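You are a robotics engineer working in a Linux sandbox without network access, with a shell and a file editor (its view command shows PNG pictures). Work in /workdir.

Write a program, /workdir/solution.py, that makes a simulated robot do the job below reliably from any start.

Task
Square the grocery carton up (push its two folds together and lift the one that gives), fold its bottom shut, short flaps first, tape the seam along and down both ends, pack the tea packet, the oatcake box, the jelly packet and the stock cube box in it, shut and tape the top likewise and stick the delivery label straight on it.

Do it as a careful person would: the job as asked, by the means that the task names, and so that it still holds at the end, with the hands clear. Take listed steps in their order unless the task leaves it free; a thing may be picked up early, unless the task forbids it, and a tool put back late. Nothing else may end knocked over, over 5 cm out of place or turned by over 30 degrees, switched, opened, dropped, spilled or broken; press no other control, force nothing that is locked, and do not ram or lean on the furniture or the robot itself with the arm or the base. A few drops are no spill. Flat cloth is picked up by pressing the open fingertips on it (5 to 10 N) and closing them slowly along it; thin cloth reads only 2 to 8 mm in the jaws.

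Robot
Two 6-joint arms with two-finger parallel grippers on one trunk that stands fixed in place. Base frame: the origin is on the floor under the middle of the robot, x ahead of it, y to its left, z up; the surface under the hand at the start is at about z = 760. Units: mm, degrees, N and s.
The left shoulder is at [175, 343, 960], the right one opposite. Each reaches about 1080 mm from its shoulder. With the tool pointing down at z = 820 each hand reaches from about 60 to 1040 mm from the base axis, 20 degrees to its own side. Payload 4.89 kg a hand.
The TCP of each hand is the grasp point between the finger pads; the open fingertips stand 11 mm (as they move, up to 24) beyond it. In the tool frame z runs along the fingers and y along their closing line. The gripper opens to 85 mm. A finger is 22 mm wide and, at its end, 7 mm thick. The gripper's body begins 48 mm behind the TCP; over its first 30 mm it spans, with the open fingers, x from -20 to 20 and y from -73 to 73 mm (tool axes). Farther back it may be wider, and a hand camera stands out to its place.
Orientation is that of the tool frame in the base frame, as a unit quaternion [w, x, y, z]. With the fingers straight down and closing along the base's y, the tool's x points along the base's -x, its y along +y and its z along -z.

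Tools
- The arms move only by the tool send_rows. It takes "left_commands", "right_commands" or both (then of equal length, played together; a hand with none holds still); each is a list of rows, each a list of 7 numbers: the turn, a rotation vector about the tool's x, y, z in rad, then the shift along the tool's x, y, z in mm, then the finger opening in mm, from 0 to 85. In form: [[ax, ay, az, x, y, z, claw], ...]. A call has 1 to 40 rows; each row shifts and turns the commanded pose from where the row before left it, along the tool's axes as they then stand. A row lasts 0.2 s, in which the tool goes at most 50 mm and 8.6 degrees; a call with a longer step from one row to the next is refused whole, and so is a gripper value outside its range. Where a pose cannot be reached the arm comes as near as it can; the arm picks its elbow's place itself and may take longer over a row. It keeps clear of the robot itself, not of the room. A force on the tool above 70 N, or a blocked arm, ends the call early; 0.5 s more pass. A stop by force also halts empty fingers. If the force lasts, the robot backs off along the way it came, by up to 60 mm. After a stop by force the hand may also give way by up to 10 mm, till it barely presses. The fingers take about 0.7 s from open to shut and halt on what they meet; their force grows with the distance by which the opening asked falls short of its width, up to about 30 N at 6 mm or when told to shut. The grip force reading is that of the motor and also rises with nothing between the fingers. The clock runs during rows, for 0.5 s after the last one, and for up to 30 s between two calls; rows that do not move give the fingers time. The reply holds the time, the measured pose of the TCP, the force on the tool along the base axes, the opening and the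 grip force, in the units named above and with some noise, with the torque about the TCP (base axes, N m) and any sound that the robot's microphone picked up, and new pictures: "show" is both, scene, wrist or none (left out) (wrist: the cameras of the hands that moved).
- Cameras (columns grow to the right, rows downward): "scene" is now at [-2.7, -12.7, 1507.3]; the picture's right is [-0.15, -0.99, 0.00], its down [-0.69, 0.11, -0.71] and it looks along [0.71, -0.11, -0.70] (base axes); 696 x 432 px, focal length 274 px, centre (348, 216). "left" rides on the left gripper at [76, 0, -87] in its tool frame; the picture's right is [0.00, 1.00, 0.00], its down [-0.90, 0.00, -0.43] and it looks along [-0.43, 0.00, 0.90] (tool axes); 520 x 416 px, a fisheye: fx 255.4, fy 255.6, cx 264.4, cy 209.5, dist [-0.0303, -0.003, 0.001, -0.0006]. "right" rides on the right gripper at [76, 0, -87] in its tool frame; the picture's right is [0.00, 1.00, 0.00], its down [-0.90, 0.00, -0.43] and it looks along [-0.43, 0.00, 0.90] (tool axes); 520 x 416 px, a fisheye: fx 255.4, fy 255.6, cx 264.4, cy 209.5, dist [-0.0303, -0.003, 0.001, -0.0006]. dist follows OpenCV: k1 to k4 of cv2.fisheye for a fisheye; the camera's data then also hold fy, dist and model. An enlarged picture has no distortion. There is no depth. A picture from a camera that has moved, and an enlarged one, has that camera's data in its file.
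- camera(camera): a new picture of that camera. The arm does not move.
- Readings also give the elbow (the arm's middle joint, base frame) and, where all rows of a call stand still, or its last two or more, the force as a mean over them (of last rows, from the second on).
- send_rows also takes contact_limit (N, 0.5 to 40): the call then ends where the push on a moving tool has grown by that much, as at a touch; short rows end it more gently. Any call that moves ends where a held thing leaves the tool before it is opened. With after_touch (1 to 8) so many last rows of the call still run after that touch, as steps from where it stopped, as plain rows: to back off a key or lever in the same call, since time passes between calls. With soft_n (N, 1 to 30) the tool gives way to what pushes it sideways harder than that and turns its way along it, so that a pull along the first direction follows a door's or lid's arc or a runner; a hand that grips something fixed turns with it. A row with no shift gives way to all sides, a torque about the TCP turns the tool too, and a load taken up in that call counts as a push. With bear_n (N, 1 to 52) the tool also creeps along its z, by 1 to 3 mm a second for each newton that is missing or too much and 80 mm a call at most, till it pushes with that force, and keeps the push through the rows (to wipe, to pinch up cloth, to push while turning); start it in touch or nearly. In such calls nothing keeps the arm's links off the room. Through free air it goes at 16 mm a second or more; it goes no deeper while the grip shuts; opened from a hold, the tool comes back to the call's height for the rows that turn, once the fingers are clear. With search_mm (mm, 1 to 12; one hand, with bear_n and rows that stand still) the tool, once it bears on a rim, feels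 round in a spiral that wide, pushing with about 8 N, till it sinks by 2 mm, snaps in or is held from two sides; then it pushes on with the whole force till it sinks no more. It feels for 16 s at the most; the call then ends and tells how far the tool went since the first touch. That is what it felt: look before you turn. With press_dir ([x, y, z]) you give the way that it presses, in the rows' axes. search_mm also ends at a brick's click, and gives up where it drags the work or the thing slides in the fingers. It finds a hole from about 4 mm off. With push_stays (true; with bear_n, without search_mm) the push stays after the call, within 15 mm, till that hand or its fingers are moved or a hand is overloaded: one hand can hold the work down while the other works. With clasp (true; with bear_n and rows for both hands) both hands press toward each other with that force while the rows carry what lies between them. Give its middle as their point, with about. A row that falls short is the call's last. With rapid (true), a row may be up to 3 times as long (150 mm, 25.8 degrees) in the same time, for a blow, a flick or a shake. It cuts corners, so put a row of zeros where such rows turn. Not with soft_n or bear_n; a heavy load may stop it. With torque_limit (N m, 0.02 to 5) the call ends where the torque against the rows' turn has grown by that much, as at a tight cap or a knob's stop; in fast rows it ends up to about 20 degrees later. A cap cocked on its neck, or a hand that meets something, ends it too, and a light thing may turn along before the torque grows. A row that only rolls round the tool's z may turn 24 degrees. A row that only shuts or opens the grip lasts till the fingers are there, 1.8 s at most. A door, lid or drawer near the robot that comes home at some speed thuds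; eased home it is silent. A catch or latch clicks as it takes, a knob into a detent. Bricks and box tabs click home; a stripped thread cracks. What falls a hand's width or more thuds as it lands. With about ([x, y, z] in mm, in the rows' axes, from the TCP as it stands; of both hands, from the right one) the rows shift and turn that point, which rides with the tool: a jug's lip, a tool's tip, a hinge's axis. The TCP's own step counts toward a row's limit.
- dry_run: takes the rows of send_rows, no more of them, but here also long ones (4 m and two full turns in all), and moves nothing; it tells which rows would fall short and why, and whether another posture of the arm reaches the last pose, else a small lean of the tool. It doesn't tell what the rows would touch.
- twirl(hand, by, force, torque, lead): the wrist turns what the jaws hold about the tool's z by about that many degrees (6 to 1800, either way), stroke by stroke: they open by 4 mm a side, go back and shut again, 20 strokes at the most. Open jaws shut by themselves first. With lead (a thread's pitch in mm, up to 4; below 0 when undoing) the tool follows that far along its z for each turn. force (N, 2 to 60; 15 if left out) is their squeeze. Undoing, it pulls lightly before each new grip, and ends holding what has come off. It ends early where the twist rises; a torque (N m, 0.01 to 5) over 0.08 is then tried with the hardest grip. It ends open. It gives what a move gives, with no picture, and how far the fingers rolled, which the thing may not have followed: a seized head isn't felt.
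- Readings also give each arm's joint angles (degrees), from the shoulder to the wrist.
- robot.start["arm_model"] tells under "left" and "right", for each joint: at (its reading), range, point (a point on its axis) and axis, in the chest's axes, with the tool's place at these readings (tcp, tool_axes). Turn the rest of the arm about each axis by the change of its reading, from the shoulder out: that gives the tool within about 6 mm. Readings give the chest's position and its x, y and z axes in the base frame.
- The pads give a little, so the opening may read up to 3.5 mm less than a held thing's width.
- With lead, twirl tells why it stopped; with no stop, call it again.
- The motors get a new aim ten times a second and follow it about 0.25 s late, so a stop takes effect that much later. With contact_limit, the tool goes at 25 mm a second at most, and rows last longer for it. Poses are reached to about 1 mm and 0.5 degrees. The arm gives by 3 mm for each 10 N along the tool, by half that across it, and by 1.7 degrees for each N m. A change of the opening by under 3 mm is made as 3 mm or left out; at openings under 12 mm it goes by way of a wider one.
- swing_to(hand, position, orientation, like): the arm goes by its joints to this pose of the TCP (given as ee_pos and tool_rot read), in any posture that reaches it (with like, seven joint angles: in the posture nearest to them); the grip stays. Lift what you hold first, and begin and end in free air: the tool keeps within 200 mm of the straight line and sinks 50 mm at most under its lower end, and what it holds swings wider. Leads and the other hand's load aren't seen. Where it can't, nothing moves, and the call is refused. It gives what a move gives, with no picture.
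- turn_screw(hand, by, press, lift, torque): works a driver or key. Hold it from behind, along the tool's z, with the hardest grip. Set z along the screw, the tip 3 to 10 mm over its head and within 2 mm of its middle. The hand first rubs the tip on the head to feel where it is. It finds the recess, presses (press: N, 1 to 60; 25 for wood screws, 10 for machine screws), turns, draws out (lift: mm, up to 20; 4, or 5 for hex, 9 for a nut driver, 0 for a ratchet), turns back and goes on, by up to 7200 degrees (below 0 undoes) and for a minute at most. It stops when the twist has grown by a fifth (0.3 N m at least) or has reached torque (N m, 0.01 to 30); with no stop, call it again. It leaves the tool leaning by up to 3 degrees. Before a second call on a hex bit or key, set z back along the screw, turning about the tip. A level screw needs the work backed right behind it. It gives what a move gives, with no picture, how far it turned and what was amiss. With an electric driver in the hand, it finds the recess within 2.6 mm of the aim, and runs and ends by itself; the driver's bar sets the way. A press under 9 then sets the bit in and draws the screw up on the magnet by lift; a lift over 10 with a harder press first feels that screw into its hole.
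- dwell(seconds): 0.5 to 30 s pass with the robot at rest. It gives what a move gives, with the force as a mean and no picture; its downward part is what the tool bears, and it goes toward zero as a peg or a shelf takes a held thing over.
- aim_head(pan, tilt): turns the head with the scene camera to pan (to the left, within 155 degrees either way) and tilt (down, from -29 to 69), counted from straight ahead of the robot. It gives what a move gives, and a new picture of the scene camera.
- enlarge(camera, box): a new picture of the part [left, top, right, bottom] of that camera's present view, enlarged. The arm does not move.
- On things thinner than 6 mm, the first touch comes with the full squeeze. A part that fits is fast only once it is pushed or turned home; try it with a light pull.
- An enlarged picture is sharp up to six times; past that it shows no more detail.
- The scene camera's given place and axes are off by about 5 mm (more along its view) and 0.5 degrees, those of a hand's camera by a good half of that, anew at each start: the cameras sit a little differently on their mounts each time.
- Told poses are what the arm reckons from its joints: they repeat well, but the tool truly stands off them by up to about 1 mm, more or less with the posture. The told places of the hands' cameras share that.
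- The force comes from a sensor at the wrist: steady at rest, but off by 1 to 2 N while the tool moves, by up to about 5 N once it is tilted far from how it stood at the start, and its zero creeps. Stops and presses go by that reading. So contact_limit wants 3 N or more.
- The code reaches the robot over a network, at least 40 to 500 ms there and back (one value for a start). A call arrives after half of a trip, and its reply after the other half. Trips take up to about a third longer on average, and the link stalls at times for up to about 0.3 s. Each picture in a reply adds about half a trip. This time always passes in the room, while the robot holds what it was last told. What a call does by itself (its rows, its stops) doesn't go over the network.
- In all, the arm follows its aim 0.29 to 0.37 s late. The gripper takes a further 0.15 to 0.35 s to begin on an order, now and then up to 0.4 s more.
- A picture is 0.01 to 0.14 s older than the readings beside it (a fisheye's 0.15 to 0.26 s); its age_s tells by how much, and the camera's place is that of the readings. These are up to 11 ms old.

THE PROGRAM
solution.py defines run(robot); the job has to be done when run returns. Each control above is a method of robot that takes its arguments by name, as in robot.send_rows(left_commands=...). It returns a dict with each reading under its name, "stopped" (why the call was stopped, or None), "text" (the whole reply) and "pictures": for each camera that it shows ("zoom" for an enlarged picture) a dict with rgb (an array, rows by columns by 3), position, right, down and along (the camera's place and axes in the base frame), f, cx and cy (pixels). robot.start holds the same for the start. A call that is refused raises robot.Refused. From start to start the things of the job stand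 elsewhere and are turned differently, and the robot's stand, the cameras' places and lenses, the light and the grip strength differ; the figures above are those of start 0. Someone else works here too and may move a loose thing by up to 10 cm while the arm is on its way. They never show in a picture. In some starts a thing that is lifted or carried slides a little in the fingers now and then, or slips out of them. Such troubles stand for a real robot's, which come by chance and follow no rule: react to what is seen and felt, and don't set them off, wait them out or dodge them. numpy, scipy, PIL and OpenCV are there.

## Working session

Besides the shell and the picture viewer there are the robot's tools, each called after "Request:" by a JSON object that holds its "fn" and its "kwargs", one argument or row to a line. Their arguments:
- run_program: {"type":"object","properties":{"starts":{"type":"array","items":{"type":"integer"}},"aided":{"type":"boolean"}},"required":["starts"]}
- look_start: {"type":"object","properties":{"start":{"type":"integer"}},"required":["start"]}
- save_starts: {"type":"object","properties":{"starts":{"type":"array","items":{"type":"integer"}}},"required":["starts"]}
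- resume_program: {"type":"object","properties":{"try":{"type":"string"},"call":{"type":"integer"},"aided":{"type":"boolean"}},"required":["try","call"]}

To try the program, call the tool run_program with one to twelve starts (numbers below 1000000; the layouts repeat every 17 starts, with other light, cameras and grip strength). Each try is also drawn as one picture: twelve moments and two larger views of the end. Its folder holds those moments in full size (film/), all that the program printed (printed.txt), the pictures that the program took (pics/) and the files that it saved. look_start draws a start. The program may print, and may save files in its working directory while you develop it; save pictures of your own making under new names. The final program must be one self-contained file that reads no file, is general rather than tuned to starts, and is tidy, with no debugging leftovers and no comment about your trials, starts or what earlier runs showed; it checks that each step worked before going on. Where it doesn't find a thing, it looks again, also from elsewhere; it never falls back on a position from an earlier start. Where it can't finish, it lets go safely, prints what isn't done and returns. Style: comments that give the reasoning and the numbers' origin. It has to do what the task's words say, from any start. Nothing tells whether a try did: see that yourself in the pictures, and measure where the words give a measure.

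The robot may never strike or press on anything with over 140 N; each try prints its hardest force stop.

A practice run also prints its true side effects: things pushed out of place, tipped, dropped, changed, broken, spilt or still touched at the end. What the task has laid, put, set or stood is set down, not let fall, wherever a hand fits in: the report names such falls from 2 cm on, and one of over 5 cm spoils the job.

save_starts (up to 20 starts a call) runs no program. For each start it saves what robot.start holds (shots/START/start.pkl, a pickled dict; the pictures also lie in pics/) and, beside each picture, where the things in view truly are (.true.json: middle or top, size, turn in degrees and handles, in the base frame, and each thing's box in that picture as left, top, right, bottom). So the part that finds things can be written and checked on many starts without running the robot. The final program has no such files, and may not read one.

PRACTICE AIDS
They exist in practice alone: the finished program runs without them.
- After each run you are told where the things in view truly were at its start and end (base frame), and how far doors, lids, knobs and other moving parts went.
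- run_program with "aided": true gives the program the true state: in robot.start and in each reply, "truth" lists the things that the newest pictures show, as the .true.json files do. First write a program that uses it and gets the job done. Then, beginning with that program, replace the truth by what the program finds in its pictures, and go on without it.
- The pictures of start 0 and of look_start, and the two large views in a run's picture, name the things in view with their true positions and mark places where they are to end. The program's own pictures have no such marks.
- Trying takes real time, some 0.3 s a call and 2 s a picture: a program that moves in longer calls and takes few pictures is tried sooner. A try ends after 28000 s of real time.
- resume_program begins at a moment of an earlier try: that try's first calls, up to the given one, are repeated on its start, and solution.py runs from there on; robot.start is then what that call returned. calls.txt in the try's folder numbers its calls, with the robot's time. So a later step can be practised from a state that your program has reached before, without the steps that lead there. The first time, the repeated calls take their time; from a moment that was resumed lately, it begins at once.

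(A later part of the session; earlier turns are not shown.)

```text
truly, at the start (base frame, mm): grocery carton middle [734.0, -4.0, 762.0], turned -92.0 degrees; tea packet middle [637.0, 249.0, 784.0], turned -89.0 degrees; grocery carton inside top [690.0, -2.0, 848.0], turned -92.0 degrees; oatcake box middle [716.0, 248.0, 784.0], turned -93.0 degrees; jelly packet middle [795.0, 247.0, 778.0], turned -90.0 degrees; stock cube box middle [874.0, 246.0, 777.0], turned -94.0 degrees; delivery label middle [660.0, -544.0, 835.0], turned -85.0 degrees; grocery carton back bottom flap middle [635.0, -170.0, 772.0], turned to 0.0 degrees (shut 90.0, open 0.0); grocery tray middle [755.0, 247.0, 766.0], turned -91.0 degrees; grocery carton back wall middle [729.0, -173.0, 772.0], turned to 178.0 degrees (shut 90.0, open 0.0); grocery carton front bottom flap middle [641.0, 0.0, 762.0], turned to 0.0 degrees (shut 90.0, open 0.0); grocery carton left bottom flap middle [646.0, 34.0, 769.0], turned to 0.0 degrees (shut 90.0, open 0.0); grocery carton back top flap middle [822.0, -177.0, 772.0], turned to 0.0 degrees (shut 90.0, open 0.0); red tape gun middle [758.0, -397.0, 789.0], turned -1.0 degrees; grocery carton left wall middle [736.0, 31.0, 769.0], turned to 2.0 degrees (shut 90.0, open 0.0); label feeder middle [686.0, -542.0, 797.0], turned -85.0 degrees
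truly, at the end (base frame, mm): grocery carton middle [768.0, 2.0, 812.0], turned -61.0 degrees; delivery label middle [654.0, -65.0, 865.0], turned 30.0 degrees; label feeder middle [686.0, -542.0, 797.0], turned -85.0 degrees; red tape gun middle [758.0, -398.0, 789.0], turned -1.0 degrees; grocery carton right top flap middle [731.0, -111.0, 859.0], turned to 90.0 degrees (shut 90.0, open 0.0); grocery tray middle [755.0, 247.0, 766.0], turned -91.0 degrees; grocery carton back top flap middle [656.0, -65.0, 863.0], turned to 90.1 degrees (shut 90.0, open 0.0); grocery carton right wall middle [753.0, -148.0, 812.0], turned to 88.7 degrees (shut 90.0, open 0.0); grocery carton back wall middle [618.0, -86.0, 812.0], turned to 91.3 degrees (shut 90.0, open 0.0); grocery carton left wall middle [633.0, 64.0, 812.0], turned to 88.7 degrees (shut 90.0, open 0.0)
truly, parts that move: grocery carton back bottom flap turns from 90 (shut) to 0 (open) degrees: 0 at the start, 0 to 90.3 on the way, 90 at the end; grocery carton back wall turns from 90 (shut) to 0 (open) degrees: 178 at the start, 45 to 178 on the way, 91.3 at the end; grocery carton front bottom flap turns from 90 (shut) to 0 (open) degrees: 0 at the start, 0 to 90.3 on the way, 90 at the end; grocery carton left bottom flap turns from 90 (shut) to 0 (open) degrees: 0 at the start, 0 to 96.1 on the way, 89.7 at the end; grocery carton back top flap turns from 90 (shut) to 0 (open) degrees: 0 at the start, 0 to 90.3 on the way, 90.1 at the end; grocery carton left wall turns from 90 (shut) to 0 (open) degrees: 2 at the start, 2 to 135 on the way, 88.7 at the end; grocery carton left top flap turns from 90 (shut) to 0 (open) degrees: 0 at the start, 0 to 96.4 on the way, 90 at the end; grocery carton front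 top flap turns from 90 (shut) to 0 (open) degrees: 0 at the start, 0 to 90.3 on the way, 90.2 at the end
The carton is packed, taped and labelled.

start 68015: the program ran to its end; ended at 1463 s after 522 calls; force stops 0; side effects: none; picture: runs/075_start68015/film.png
truly, at the start (base frame, mm): tea packet middle [637.0, 320.0, 784.0], turned -89.0 degrees; grocery carton inside top [698.0, 73.0, 848.0], turned -91.0 degrees; oatcake box middle [716.0, 319.0, 784.0], turned -93.0 degrees; jelly packet middle [795.0, 318.0, 778.0], turned -90.0 degrees; stock cube box middle [874.0, 317.0, 777.0], turned -94.0 degrees; delivery label middle [719.0, -476.0, 835.0], turned -91.0 degrees; grocery carton back bottom flap middle [646.0, -97.0, 772.0], turned to 0.0 degrees (shut 90.0, open 0.0); grocery tray middle [755.0, 318.0, 766.0], turned -91.0 degrees; grocery carton back wall middle [740.0, -98.0, 772.0], turned to 178.0 degrees (shut 90.0, open 0.0); red tape gun middle [758.0, -326.0, 789.0], turned -1.0 degrees; grocery carton back top flap middle [834.0, -99.0, 772.0], turned to 0.0 degrees (shut 90.0, open 0.0); grocery carton left bottom flap middle [653.0, 108.0, 769.0], turned to 0.0 degrees (shut 90.0, open 0.0); grocery carton front bottom flap middle [648.0, 73.0, 762.0], turned to 0.0 degrees (shut 90.0, open 0.0); grocery carton left wall middle [743.0, 107.0, 769.0], turned to 2.0 degrees (shut 90.0, open 0.0); label feeder middle [745.0, -476.0, 797.0], turned -91.0 degrees
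truly, at the end (base frame, mm): grocery carton middle [772.0, 4.0, 812.0], turned -60.0 degrees; delivery label middle [658.0, -65.0, 865.0], turned 31.0 degrees; label feeder middle [745.0, -476.0, 797.0], turned -91.0 degrees; red tape gun middle [755.0, -325.0, 789.0], turned 3.0 degrees; grocery tray middle [755.0, 318.0, 766.0], turned -91.0 degrees; grocery carton right top flap middle [737.0, -110.0, 859.0], turned to 89.9 degrees (shut 90.0, open 0.0); grocery carton back top flap middle [661.0, -65.0, 863.0], turned to 90.1 degrees (shut 90.0, open 0.0); grocery carton back wall middle [624.0, -86.0, 812.0], turned to 91.3 degrees (shut 90.0, open 0.0); grocery carton right wall middle [759.0, -147.0, 812.0], turned to 88.7 degrees (shut 90.0, open 0.0); grocery carton left wall middle [637.0, 64.0, 812.0], turned to 88.7 degrees (shut 90.0, open 0.0)
truly, parts that move: grocery carton back bottom flap turns from 90 (shut) to 0 (open) degrees: 0 at the start, 0 to 90.3 on the way, 90 at the end; grocery carton back wall turns from 90 (shut) to 0 (open) degrees: 178 at the start, 45 to 178 on the way, 91.3 at the end; grocery carton back top flap turns from 90 (shut) to 0 (open) degrees: 0 at the start, 0 to 90.3 on the way, 90.1 at the end; grocery carton left bottom flap turns from 90 (shut) to 0 (open) degrees: 0 at the start, -0.5 to 97.6 on the way, 89.7 at the end; grocery carton front bottom flap turns from 90 (shut) to 0 (open) degrees: 0 at the start, 0 to 90.3 on the way, 90 at the end; grocery carton left wall turns from 90 (shut) to 0 (open) degrees: 2 at the start, 2 to 135 on the way, 88.7 at the end; grocery carton left top flap turns from 90 (shut) to 0 (open) degrees: 0 at the start, 0 to 96.5 on the way, 89.9 at the end; grocery carton front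 top flap turns from 90 (shut) to 0 (open) degrees: 0 at the start, 0 to 90.3 on the way, 90.2 at the end
The carton is packed, taped and labelled.

start 255007: the program ran to its end; ended at 1446 s after 513 calls; force stops 0; side effects: none; picture: runs/075_start255007/film.png
truly, at the start (base frame, mm): tea packet middle [707.0, 249.0, 784.0], turned -89.0 degrees; grocery carton inside top [760.0, -19.0, 848.0], turned -100.0 degrees; oatcake box middle [786.0, 248.0, 784.0], turned -93.0 degrees; jelly packet middle [865.0, 247.0, 778.0], turned -90.0 degrees; stock cube box middle [944.0, 246.0, 777.0], turned -94.0 degrees; delivery label middle [846.0, -570.0, 835.0], turned -90.0 degrees; grocery carton back bottom flap middle [683.0, -178.0, 772.0], turned to 0.0 degrees (shut 90.0, open 0.0); grocery carton right bottom flap middle [681.0, -214.0, 765.0], turned to -0.0 degrees (shut 90.0, open 0.0); grocery carton front bottom flap middle [712.0, -11.0, 762.0], turned to 0.0 degrees (shut 90.0, open 0.0); grocery tray middle [826.0, 247.0, 766.0], turned -91.0 degrees; grocery carton back wall middle [776.0, -194.0, 772.0], turned to 178.0 degrees (shut 90.0, open 0.0); grocery carton left bottom flap middle [722.0, 23.0, 769.0], turned to 0.0 degrees (shut 90.0, open 0.0); grocery carton left wall middle [810.0, 8.0, 769.0], turned to 2.0 degrees (shut 90.0, open 0.0)
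truly, at the end (base frame, mm): grocery carton middle [817.0, 3.0, 812.0], turned -60.0 degrees; delivery label middle [704.0, -65.0, 865.0], turned 32.0 degrees; red tape gun middle [829.0, -398.0, 789.0], turned -2.0 degrees; grocery carton back top flap middle [706.0, -65.0, 863.0], turned to 90.1 degrees (shut 90.0, open 0.0); grocery carton right top flap middle [781.0, -111.0, 859.0], turned to 89.9 degrees (shut 90.0, open 0.0); grocery carton back wall middle [669.0, -87.0, 812.0], turned to 91.3 degrees (shut 90.0, open 0.0)
truly, parts that move: grocery carton back bottom flap turns from 90 (shut) to 0 (open) degrees: 0 at the start, 0 to 90.3 on the way, 90 at the end; grocery carton right bottom flap turns from 90 (shut) to 0 (open) degrees: -0 at the start, -0.3 to 96.4 on the way, 89.7 at the end; grocery carton front bottom flap turns from 90 (shut) to 0 (open) degrees: 0 at the start, 0 to 90.3 on the way, 90 at the end; grocery carton back wall turns from 90 (shut) to 0 (open) degrees: 178 at the start, 45 to 178 on the way, 91.3 at the end; grocery carton left bottom flap turns from 90 (shut) to 0 (open) degrees: 0 at the start, -0.2 to 96.4 on the way, 89.7 at the end; grocery carton left wall turns from 90 (shut) to 0 (open) degrees: 2 at the start, 2 to 135 on the way, 88.7 at the end; grocery carton left top flap turns from 90 (shut) to 0 (open) degrees: 0 at the start, 0 to 95.5 on the way, 89.9 at the end; grocery carton front top flap turns from 90 (shut) to 0 (open) degrees: 0 at the start, 0 to 90.3 on the way, 90.2 at the end
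The carton is packed, taped and labelled.

start 255009: the program ran to its end; ended at 1534 s after 523 calls; force stops 0; side effects: none; picture: runs/075_start255009/film.png
truly, at the start (base frame, mm): tea packet middle [719.0, 246.0, 784.0], turned -91.0 degrees; grocery carton inside top [759.0, -14.0, 848.0], turned -97.0 degrees; oatcake box middle [798.0, 243.0, 784.0], turned -95.0 degrees; jelly packet middle [877.0, 239.0, 778.0], turned -92.0 degrees; stock cube box middle [956.0, 235.0, 777.0], turned -96.0 degrees; delivery label middle [811.0, -553.0, 835.0], turned -96.0 degrees; grocery carton back bottom flap middle [689.0, -176.0, 772.0], turned to 0.0 degrees (shut 90.0, open 0.0); grocery carton back wall middle [782.0, -188.0, 772.0], turned to 178.0 degrees (shut 90.0, open 0.0); grocery tray middle [837.0, 241.0, 766.0], turned -93.0 degrees; grocery carton front bottom flap middle [711.0, -8.0, 762.0], turned to 0.0 degrees (shut 90.0, open 0.0); grocery carton left bottom flap middle [719.0, 27.0, 769.0], turned to 0.0 degrees (shut 90.0, open 0.0)
truly, at the end (base frame, mm): grocery carton middle [818.0, 4.0, 812.0], turned -60.0 degrees; delivery label middle [706.0, -65.0, 865.0], turned 31.0 degrees; red tape gun middle [829.0, -399.0, 789.0], turned -1.0 degrees; grocery carton back top flap middle [707.0, -64.0, 863.0], turned to 90.1 degrees (shut 90.0, open 0.0); grocery carton right top flap middle [782.0, -109.0, 859.0], turned to 89.9 degrees (shut 90.0, open 0.0); grocery carton back wall middle [670.0, -86.0, 812.0], turned to 91.3 degrees (shut 90.0, open 0.0); label feeder middle [837.0, -556.0, 797.0], turned -96.0 degrees
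truly, parts that move: grocery carton back bottom flap turns from 90 (shut) to 0 (open) degrees: 0 at the start, -0.3 to 90.3 on the way, 90 at the end; grocery carton back wall turns from 90 (shut) to 0 (open) degrees: 178 at the start, 45 to 178 on the way, 91.3 at the end; grocery carton front bottom flap turns from 90 (shut) to 0 (open) degrees: 0 at the start, 0 to 90.3 on the way, 90 at the end; grocery carton left bottom flap turns from 90 (shut) to 0 (open) degrees: 0 at the start, -0.3 to 96 on the way, 89.7 at the end; grocery carton left wall turns from 90 (shut) to 0 (open) degrees: 2 at the start, 2 to 135 on the way, 88.7 at the end; grocery carton left top flap turns from 90 (shut) to 0 (open) degrees: 0 at the start, 0 to 96.2 on the way, 89.9 at the end; grocery carton front top flap turns from 90 (shut) to 0 (open) degrees: 0 at the start, 0 to 90.3 on the way, 90.2 at the end; grocery carton back top flap turns from 90 (shut) to 0 (open) degrees: 0 at the start, 0 to 90.3 on the way, 90.1 at the end
The carton is packed, taped and labelled.

start 255014: the program ran to its end; ended at 1520 s after 539 calls; force stops 0; side effects: none; picture: runs/075_start255014/film.png
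truly, at the start (base frame, mm): tea packet middle [637.0, 320.0, 784.0], turned -89.0 degrees; grocery carton inside top [698.0, 72.0, 848.0], turned -91.0 degrees; oatcake box middle [716.0, 319.0, 784.0], turned -93.0 degrees; jelly packet middle [795.0, 318.0, 778.0], turned -90.0 degrees; stock cube box middle [874.0, 317.0, 777.0], turned -94.0 degrees; delivery label middle [719.0, -476.0, 835.0], turned -91.0 degrees; grocery carton back bottom flap middle [646.0, -97.0, 772.0], turned to 0.0 degrees (shut 90.0, open 0.0); grocery carton back wall middle [740.0, -98.0, 772.0], turned to 178.0 degrees (shut 90.0, open 0.0); red tape gun middle [758.0, -327.0, 789.0], turned -1.0 degrees; grocery tray middle [755.0, 318.0, 766.0], turned -91.0 degrees; grocery carton left bottom flap middle [653.0, 108.0, 769.0], turned to 0.0 degrees (shut 90.0, open 0.0); grocery carton back top flap middle [834.0, -99.0, 772.0], turned to 0.0 degrees (shut 90.0, open 0.0); grocery carton front bottom flap middle [648.0, 73.0, 762.0], turned to 0.0 degrees (shut 90.0, open 0.0); grocery carton left wall middle [743.0, 107.0, 769.0], turned to 2.0 degrees (shut 90.0, open 0.0); label feeder middle [745.0, -477.0, 797.0], turned -91.0 degrees
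truly, at the end (base frame, mm): grocery carton middle [768.0, 3.0, 812.0], turned -61.0 degrees; delivery label middle [653.0, -63.0, 865.0], turned 30.0 degrees; label feeder middle [745.0, -477.0, 797.0], turned -91.0 degrees; red tape gun middle [757.0, -324.0, 789.0], turned 4.0 degrees; grocery tray middle [754.0, 319.0, 766.0], turned -91.0 degrees; grocery carton right top flap middle [731.0, -110.0, 859.0], turned to 89.9 degrees (shut 90.0, open 0.0); grocery carton back top flap middle [656.0, -63.0, 863.0], turned to 90.1 degrees (shut 90.0, open 0.0); grocery carton right wall middle [753.0, -147.0, 812.0], turned to 88.9 degrees (shut 90.0, open 0.0); grocery carton back wall middle [618.0, -85.0, 812.0], turned to 91.1 degrees (shut 90.0, open 0.0); grocery carton left wall middle [633.0, 65.0, 812.0], turned to 88.9 degrees (shut 90.0, open 0.0)
truly, parts that move: grocery carton back bottom flap turns from 90 (shut) to 0 (open) degrees: 0 at the start, -0.1 to 90.3 on the way, 90 at the end; grocery carton back wall turns from 90 (shut) to 0 (open) degrees: 178 at the start, 45 to 178 on the way, 91.1 at the end; grocery carton left bottom flap turns from 90 (shut) to 0 (open) degrees: 0 at the start, -0.2 to 96.3 on the way, 89.7 at the end; grocery carton back top flap turns from 90 (shut) to 0 (open) degrees: 0 at the start, 0 to 90.3 on the way, 90.1 at the end; grocery carton front bottom flap turns from 90 (shut) to 0 (open) degrees: 0 at the start, 0 to 90.3 on the way, 90 at the end; grocery carton left wall turns from 90 (shut) to 0 (open) degrees: 2 at the start, 2 to 135 on the way, 88.9 at the end; grocery carton left top flap turns from 90 (shut) to 0 (open) degrees: 0 at the start, 0 to 96.1 on the way, 89.9 at the end; grocery carton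 front top flap turns from 90 (shut) to 0 (open) degrees: 0 at the start, 0 to 90.3 on the way, 90.2 at the end
Trouble: the stock cube box slipped out of the fingers
The carton is packed, taped and labelled.

start 425002: the program ran to its end; ended at 1456 s after 529 calls; force stops 0; side effects: none; picture: runs/075_start425002/film.png
truly, at the start (base frame, mm): tea packet middle [637.0, 320.0, 784.0], turned -89.0 degrees; grocery carton inside top [704.0, 68.0, 848.0], turned -99.0 degrees; oatcake box middle [716.0, 319.0, 784.0], turned -93.0 degrees; jelly packet middle [795.0, 318.0, 778.0], turned -90.0 degrees; stock cube box middle [874.0, 317.0, 777.0], turned -94.0 degrees; delivery label middle [794.0, -493.0, 835.0], turned -94.0 degrees; grocery carton back bottom flap middle [628.0, -92.0, 772.0], turned to 0.0 degrees (shut 90.0, open 0.0); grocery carton back wall middle [720.0, -107.0, 772.0], turned to 178.0 degrees (shut 90.0, open 0.0); grocery tray middle [755.0, 318.0, 766.0], turned -91.0 degrees; grocery carton front bottom flap middle [655.0, 76.0, 762.0], turned to 0.0 degrees (shut 90.0, open 0.0); grocery carton left bottom flap middle [665.0, 110.0, 769.0], turned to 0.0 degrees (shut 90.0, open 0.0); grocery carton back top flap middle [813.0, -122.0, 772.0], turned to 0.0 degrees (shut 90.0, open 0.0); red tape gun middle [758.0, -327.0, 789.0], turned -1.0 degrees; grocery carton left wall middle [753.0, 95.0, 769.0], turned to 2.0 degrees (shut 90.0, open 0.0)
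truly, at the end (base frame, mm): grocery carton middle [770.0, 3.0, 812.0], turned -61.0 degrees; delivery label middle [656.0, -63.0, 865.0], turned 30.0 degrees; red tape gun middle [758.0, -328.0, 789.0], turned 2.0 degrees; grocery tray middle [755.0, 318.0, 766.0], turned -91.0 degrees; label feeder middle [820.0, -495.0, 797.0], turned -94.0 degrees; grocery carton right top flap middle [733.0, -110.0, 859.0], turned to 90.0 degrees (shut 90.0, open 0.0); grocery carton back top flap middle [658.0, -64.0, 863.0], turned to 90.1 degrees (shut 90.0, open 0.0); grocery carton right wall middle [754.0, -148.0, 812.0], turned to 88.6 degrees (shut 90.0, open 0.0); grocery carton back wall middle [620.0, -85.0, 812.0], turned to 91.4 degrees (shut 90.0, open 0.0); grocery carton left wall middle [636.0, 65.0, 812.0], turned to 88.6 degrees (shut 90.0, open 0.0)
truly, parts that move: grocery carton back bottom flap turns from 90 (shut) to 0 (open) degrees: 0 at the start, -0.2 to 90.3 on the way, 90 at the end; grocery carton back wall turns from 90 (shut) to 0 (open) degrees: 178 at the start, 45 to 178 on the way, 91.4 at the end; grocery carton front bottom flap turns from 90 (shut) to 0 (open) degrees: 0 at the start, 0 to 90.3 on the way, 90 at the end; grocery carton left bottom flap turns from 90 (shut) to 0 (open) degrees: 0 at the start, -0.4 to 96.7 on the way, 89.7 at the end; grocery carton back top flap turns from 90 (shut) to 0 (open) degrees: 0 at the start, 0 to 90.3 on the way, 90.1 at the end; grocery carton left wall turns from 90 (shut) to 0 (open) degrees: 2 at the start, 2 to 135 on the way, 88.6 at the end; grocery carton left top flap turns from 90 (shut) to 0 (open) degrees: 0 at the start, 0 to 96.2 on the way, 90 at the end; grocery carton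 front top flap turns from 90 (shut) to 0 (open) degrees: 0 at the start, 0 to 90.3 on the way, 90.2 at the end
The carton is packed, taped and labelled.

start 425016: the program ran to its end; ended at 1539 s after 510 calls; force stops 0; side effects: none; picture: runs/075_start425016/film.png
truly, at the start (base frame, mm): tea packet middle [637.0, 320.0, 784.0], turned -89.0 degrees; grocery carton inside top [698.0, 72.0, 848.0], turned -91.0 degrees; oatcake box middle [716.0, 319.0, 784.0], turned -93.0 degrees; jelly packet middle [795.0, 318.0, 778.0], turned -90.0 degrees; stock cube box middle [874.0, 317.0, 777.0], turned -94.0 degrees; delivery label middle [719.0, -476.0, 835.0], turned -91.0 degrees; grocery carton back bottom flap middle [646.0, -97.0, 772.0], turned to 0.0 degrees (shut 90.0, open 0.0); grocery carton back wall middle [740.0, -98.0, 772.0], turned to 178.0 degrees (shut 90.0, open 0.0); grocery carton front bottom flap middle [648.0, 73.0, 762.0], turned to 0.0 degrees (shut 90.0, open 0.0); grocery carton left bottom flap middle [653.0, 108.0, 769.0], turned to 0.0 degrees (shut 90.0, open 0.0); grocery tray middle [755.0, 318.0, 766.0], turned -91.0 degrees; red tape gun middle [758.0, -327.0, 789.0], turned -1.0 degrees; grocery carton back top flap middle [834.0, -99.0, 772.0], turned to 0.0 degrees (shut 90.0, open 0.0); grocery carton left wall middle [743.0, 107.0, 769.0], turned to 2.0 degrees (shut 90.0, open 0.0); grocery carton front top flap middle [836.0, 71.0, 762.0], turned to 0.0 degrees (shut 90.0, open 0.0); label feeder middle [745.0, -477.0, 797.0], turned -91.0 degrees
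truly, at the end (base frame, mm): grocery carton middle [774.0, 1.0, 812.0], turned -61.0 degrees; delivery label middle [659.0, -65.0, 865.0], turned 30.0 degrees; label feeder middle [745.0, -477.0, 797.0], turned -91.0 degrees; red tape gun middle [757.0, -326.0, 789.0], turned 3.0 degrees; grocery tray middle [755.0, 318.0, 766.0], turned -91.0 degrees; grocery carton right top flap middle [736.0, -112.0, 859.0], turned to 89.9 degrees (shut 90.0, open 0.0); grocery carton back top flap middle [661.0, -65.0, 863.0], turned to 90.1 degrees (shut 90.0, open 0.0); grocery carton right wall middle [758.0, -149.0, 812.0], turned to 88.8 degrees (shut 90.0, open 0.0); grocery carton back wall middle [623.0, -86.0, 812.0], turned to 91.2 degrees (shut 90.0, open 0.0); grocery carton left wall middle [639.0, 64.0, 812.0], turned to 88.8 degrees (shut 90.0, open 0.0)
truly, parts that move: grocery carton back bottom flap turns from 90 (shut) to 0 (open) degrees: 0 at the start, 0 to 90.3 on the way, 90 at the end; grocery carton back wall turns from 90 (shut) to 0 (open) degrees: 178 at the start, 45 to 178 on the way, 91.2 at the end; grocery carton front bottom flap turns from 90 (shut) to 0 (open) degrees: 0 at the start, 0 to 90.3 on the way, 90 at the end; grocery carton left bottom flap turns from 90 (shut) to 0 (open) degrees: 0 at the start, 0 to 95.2 on the way, 89.7 at the end; grocery carton back top flap turns from 90 (shut) to 0 (open) degrees: 0 at the start, 0 to 90.3 on the way, 90.1 at the end; grocery carton left wall turns from 90 (shut) to 0 (open) degrees: 2 at the start, 2 to 135 on the way, 88.8 at the end; grocery carton front top flap turns from 90 (shut) to 0 (open) degrees: 0 at the start, 0 to 90.3 on the way, 90.2 at the end; grocery carton left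 top flap turns from 90 (shut) to 0 (open) degrees: 0 at the start, 0 to 95.9 on the way, 89.9 at the end
The carton is packed, taped and labelled.

start 765008: the program ran to its end; ended at 1463 s after 517 calls; force stops 0; side effects: none; picture: runs/075_start765008/film.png
truly, at the start (base frame, mm): tea packet middle [707.0, 249.0, 784.0], turned -89.0 degrees; grocery carton inside top [768.0, 2.0, 848.0], turned -91.0 degrees; oatcake box middle [786.0, 248.0, 784.0], turned -93.0 degrees; jelly packet middle [865.0, 247.0, 778.0], turned -90.0 degrees; stock cube box middle [944.0, 246.0, 777.0], turned -94.0 degrees; delivery label middle [869.0, -570.0, 835.0], turned -86.0 degrees; grocery carton back bottom flap middle [717.0, -168.0, 772.0], turned to 0.0 degrees (shut 90.0, open 0.0); grocery carton back wall middle [811.0, -169.0, 772.0], turned to 178.0 degrees (shut 90.0, open 0.0); grocery carton front bottom flap middle [719.0, 2.0, 762.0], turned to 0.0 degrees (shut 90.0, open 0.0); grocery carton left bottom flap middle [723.0, 37.0, 769.0], turned to 0.0 degrees (shut 90.0, open 0.0); red tape gun middle [828.0, -397.0, 789.0], turned -1.0 degrees; grocery carton back top flap middle [905.0, -170.0, 772.0], turned to 0.0 degrees (shut 90.0, open 0.0); grocery tray middle [826.0, 247.0, 766.0], turned -91.0 degrees; grocery carton left wall middle [813.0, 36.0, 769.0], turned to 2.0 degrees (shut 90.0, open 0.0)
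truly, at the end (base frame, mm): grocery carton middle [817.0, 3.0, 812.0], turned -60.0 degrees; delivery label middle [703.0, -65.0, 865.0], turned 30.0 degrees; red tape gun middle [829.0, -399.0, 789.0], turned -1.0 degrees; grocery carton back top flap middle [705.0, -64.0, 863.0], turned to 90.1 degrees (shut 90.0, open 0.0); grocery carton right top flap middle [781.0, -110.0, 859.0], turned to 89.9 degrees (shut 90.0, open 0.0); grocery carton back wall middle [668.0, -85.0, 812.0], turned to 91.0 degrees (shut 90.0, open 0.0)
truly, parts that move: grocery carton back bottom flap turns from 90 (shut) to 0 (open) degrees: 0 at the start, 0 to 90.3 on the way, 90 at the end; grocery carton back wall turns from 90 (shut) to 0 (open) degrees: 178 at the start, 45 to 178 on the way, 91 at the end; grocery carton front bottom flap turns from 90 (shut) to 0 (open) degrees: 0 at the start, 0 to 90.3 on the way, 90 at the end; grocery carton left bottom flap turns from 90 (shut) to 0 (open) degrees: 0 at the start, 0 to 96.5 on the way, 89.7 at the end; grocery carton back top flap turns from 90 (shut) to 0 (open) degrees: 0 at the start, -0.1 to 90.3 on the way, 90.1 at the end; grocery carton left wall turns from 90 (shut) to 0 (open) degrees: 2 at the start, 2 to 135 on the way, 89 at the end; grocery carton left top flap turns from 90 (shut) to 0 (open) degrees: 0 at the start, 0 to 96.2 on the way, 89.9 at the end; grocery carton front top flap turns from 90 (shut) to 0 (open) degrees: 0 at the start, 0 to 90.3 on the way, 90.2 at the end
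The carton is packed, taped and labelled.

start 765013: the program ran to its end; ended at 1522 s after 550 calls; force stops 0; side effects: none; picture: runs/075_start765013/film.png
truly, at the start (base frame, mm): tea packet middle [652.0, 318.0, 784.0], turned -89.0 degrees; grocery carton inside top [701.0, 62.0, 848.0], turned -101.0 degrees; oatcake box middle [731.0, 317.0, 784.0], turned -93.0 degrees; jelly packet middle [810.0, 316.0, 778.0], turned -90.0 degrees; stock cube box middle [889.0, 315.0, 777.0], turned -94.0 degrees; delivery label middle [716.0, -494.0, 835.0], turned -89.0 degrees; grocery carton back bottom flap middle [621.0, -96.0, 772.0], turned to 0.0 degrees (shut 90.0, open 0.0); grocery carton back wall middle [713.0, -114.0, 772.0], turned to 178.0 degrees (shut 90.0, open 0.0); grocery carton back top flap middle [805.0, -132.0, 772.0], turned to 0.0 degrees (shut 90.0, open 0.0); red tape gun middle [758.0, -327.0, 789.0], turned -1.0 degrees; grocery carton front bottom flap middle [653.0, 71.0, 762.0], turned to 0.0 degrees (shut 90.0, open 0.0); grocery carton left bottom flap middle [663.0, 105.0, 769.0], turned to 0.0 degrees (shut 90.0, open 0.0); grocery carton left wall middle [752.0, 88.0, 769.0], turned to 2.0 degrees (shut 90.0, open 0.0); grocery carton front top flap middle [837.0, 35.0, 762.0], turned to 0.0 degrees (shut 90.0, open 0.0); grocery carton left top flap middle [840.0, 70.0, 769.0], turned to 0.0 degrees (shut 90.0, open 0.0); label feeder middle [742.0, -493.0, 797.0], turned -89.0 degrees
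truly, at the end (base frame, mm): grocery carton middle [785.0, 3.0, 812.0], turned -60.0 degrees; delivery label middle [671.0, -66.0, 865.0], turned 31.0 degrees; label feeder middle [742.0, -493.0, 797.0], turned -89.0 degrees; red tape gun middle [758.0, -323.0, 789.0], turned 3.0 degrees; grocery tray middle [771.0, 316.0, 766.0], turned -91.0 degrees; grocery carton right top flap middle [748.0, -110.0, 859.0], turned to 90.0 degrees (shut 90.0, open 0.0); grocery carton back top flap middle [673.0, -64.0, 863.0], turned to 90.1 degrees (shut 90.0, open 0.0); grocery carton back wall middle [636.0, -86.0, 812.0], turned to 91.3 degrees (shut 90.0, open 0.0); grocery carton right wall middle [770.0, -147.0, 812.0], turned to 88.7 degrees (shut 90.0, open 0.0)
truly, parts that move: grocery carton back bottom flap turns from 90 (shut) to 0 (open) degrees: 0 at the start, -0.3 to 90.3 on the way, 90 at the end; grocery carton back wall turns from 90 (shut) to 0 (open) degrees: 178 at the start, 45 to 178 on the way, 91.3 at the end; grocery carton back top flap turns from 90 (shut) to 0 (open) degrees: 0 at the start, 0 to 90.3 on the way, 90.1 at the end; grocery carton front bottom flap turns from 90 (shut) to 0 (open) degrees: 0 at the start, 0 to 90.3 on the way, 90 at the end; grocery carton left bottom flap turns from 90 (shut) to 0 (open) degrees: 0 at the start, 0 to 96.5 on the way, 89.7 at the end; grocery carton left wall turns from 90 (shut) to 0 (open) degrees: 2 at the start, 2 to 135 on the way, 88.7 at the end; grocery carton front top flap turns from 90 (shut) to 0 (open) degrees: 0 at the start, 0 to 90.3 on the way, 90.3 at the end; grocery carton left top flap turns from 90 (shut) to 0 (open) degrees: 0 at the start, 0 to 95.9 on the way, 90 at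 the end
Trouble: the stock cube box is not between the fingers
The carton is packed, taped and labelled.
```

```bash
cd /workdir
ls runs/075_start68000/ runs/075_start68000/film; ls runs/075_start68000/pics | tail -24 | grep png | tr '\n' ' '; echo; tail -62 runs/075_start68000/calls.txt | cut -c1-60 | paste - - - 
```

```text
runs/075_start68000/:
calls.txt
film
film.png
pics
printed.txt
solution.py

runs/075_start68000/film:
00_0s.png
01_42s.png
02_84s.png
03_118s.png
04_179s.png
05_264s.png
06_376s.png
07_526s.png
08_731s.png
09_861s.png
10_1008s.png
11_1135s.png
395_left.png 398_left.png 401_left.png 404_left.png 407_left.png 410_left.png 413_left.png 429_left.png 432_left.png 448_left.png 451_left.png 467_left.png 
355 985.6 s send_rows	356 985.7 s camera	357 989.6 s send_rows
358 990.5 s send_rows	359 990.6 s camera	360 996.9 s send_rows
361 997.8 s send_rows	362 997.9 s camera	363 1001.6 s send_rows
364 1003.9 s send_rows	365 1006.4 s send_rows	366 1008.3 s send_rows
367 1009.8 s send_rows	368 1011.7 s send_rows	369 1013.4 s send_rows
370 1015.9 s send_rows	371 1019.5 s send_rows	372 1021.4 s send_rows
373 1022.7 s send_rows	374 1027.6 s send_rows	375 1034.1 s send_rows
376 1035.0 s send_rows	377 1035.1 s camera	378 1040.7 s send_rows
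379 1041.6 s send_rows	380 1041.7 s camera	381 1045.6 s send_rows
382 1047.9 s send_rows	383 1050.0 s send_rows	384 1051.9 s send_rows
385 1053.4 s send_rows	386 1055.3 s send_rows	387 1057.0 s send_rows
388 1059.5 s send_rows	389 1063.0 s send_rows	390 1065.1 s send_rows
391 1066.4 s send_rows	392 1071.3 s send_rows	393 1077.8 s send_rows
394 1078.7 s send_rows	395 1078.8 s camera	396 1084.7 s send_rows
397 1085.5 s send_rows	398 1085.7 s camera	399 1089.4 s send_rows
400 1091.7 s send_rows	401 1093.6 s send_rows	402 1095.6 s send_rows
403 1097.1 s send_rows	404 1099.2 s send_rows	405 1100.9 s send_rows
406 1103.4 s send_rows	407 1107.0 s send_rows	408 1108.9 s send_rows
409 1110.2 s send_rows	410 1115.1 s send_rows	411 1121.8 s send_rows
412 1122.7 s send_rows	413 1122.8 s camera	414 1125.8 s send_rows
415 1127.7 s send_rows	416 1135.0 s send_rows	
```

View /workdir/runs/075_start68000/film.png

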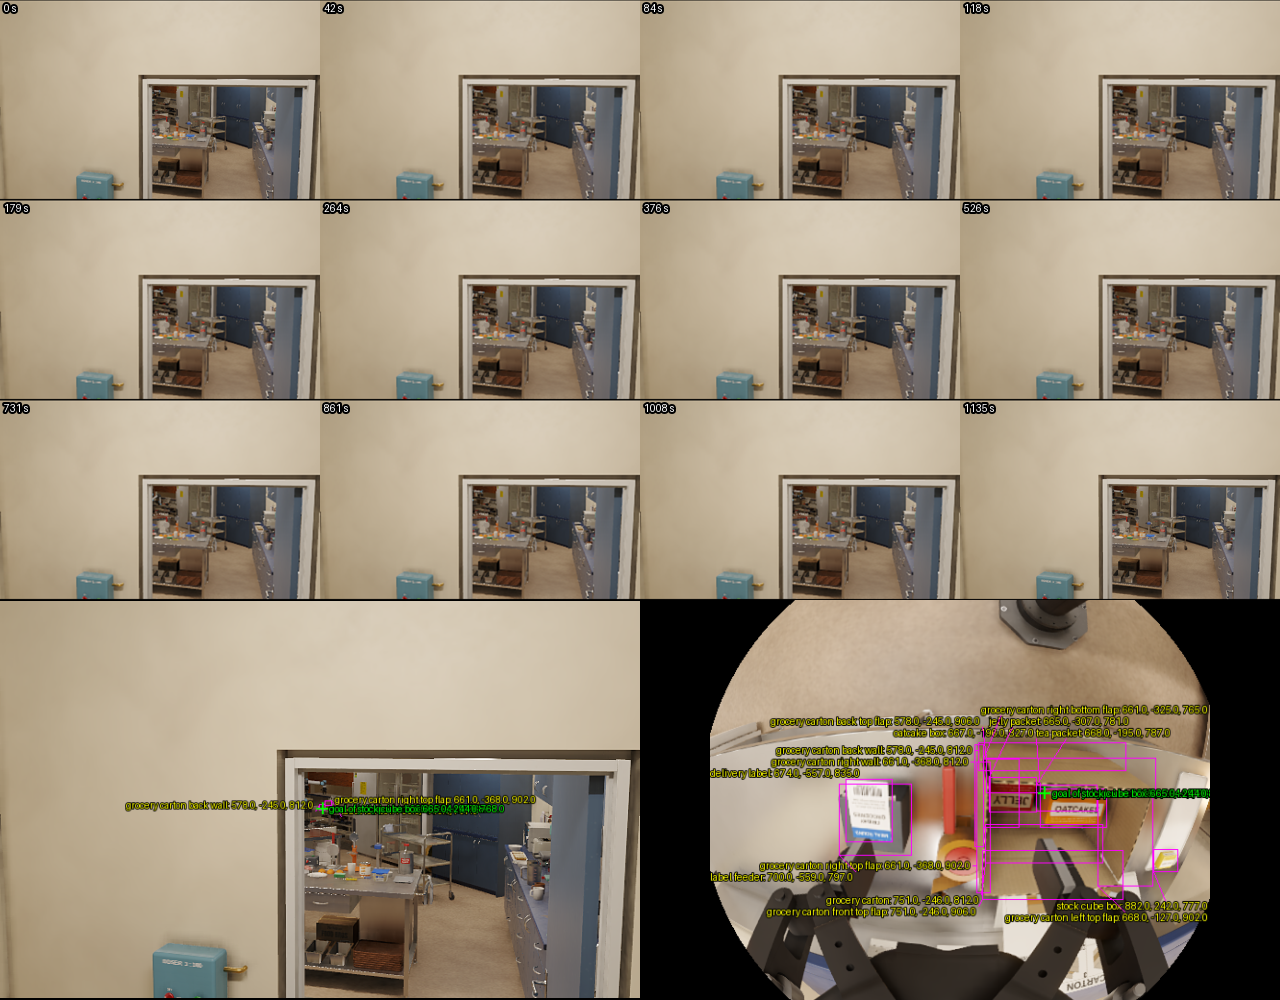

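```bash
cd /workdir; ls; ls runs | tail -20; cat runs/075_start68000/printed.txt; ls runs/075_start68000; wc -l solution.py dev/*.py
```

```text
__pycache__
dev
notes
pics
runs
shots
solution.py
start0
067_start20414
068_start20414
069_start20414
070_start20414
071_start9
072_start9
073_start9
074_start9
075_start255007
075_start255009
075_start255014
075_start425002
075_start425016
075_start68000
075_start68004
075_start68005
075_start68011
075_start68015
075_start765008
075_start765013
Trouble: the stock cube box did not go down into the carton
Trouble: a place is out of the left arm's reach
Trouble: a place is out of the left arm's reach
Trouble: a place is out of the left arm's reach
Not done: pack the stock cube box, fold the top flaps, tape the top, stick the label on, put the tape gun back
calls.txt
film
film.png
pics
printed.txt
solution.py
  1613 solution.py
    48 dev/clear.py
    12 dev/cmp.py
   332 dev/core.py
   132 dev/dbg.py
    31 dev/ev.py
   146 dev/eyes.py
    43 dev/eyes0.py
   138 dev/fake.py
    11 dev/fk.py
    21 dev/geo.py
   763 dev/job.py
    11 dev/lay.py
     9 dev/main.py
    12 dev/mont.py
    16 dev/orth.py
    22 dev/ortho.py
    13 dev/pk.py
     9 dev/pv.py
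     4 dev/r0.py
   340 dev/sight.py
    23 dev/sizes.py
    30 dev/t1.py
    18 dev/t10.py
    21 dev/t11.py
    19 dev/t12.py
     9 dev/t13.py
    10 dev/t14.py
    24 dev/t15.py
    18 dev/t16.py
    17 dev/t17.py
    10 dev/t18.py
    27 dev/t19.py
     8 dev/t2.py
    15 dev/t20.py
     7 dev/t21.py
    22 dev/t3.py
    27 dev/t4.py
     8 dev/t5.py
     6 dev/t6.py
    22 dev/t7.py
    11 dev/t8.py
    29 dev/t9.py
    21 dev/x1.py
    24 dev/x2.py
    26 dev/x3.py
    13 dev/x4.py
    39 dev/x5.py
    25 dev/x6.py
    14 dev/x7.py
     8 dev/zm.py
  4277 total
```

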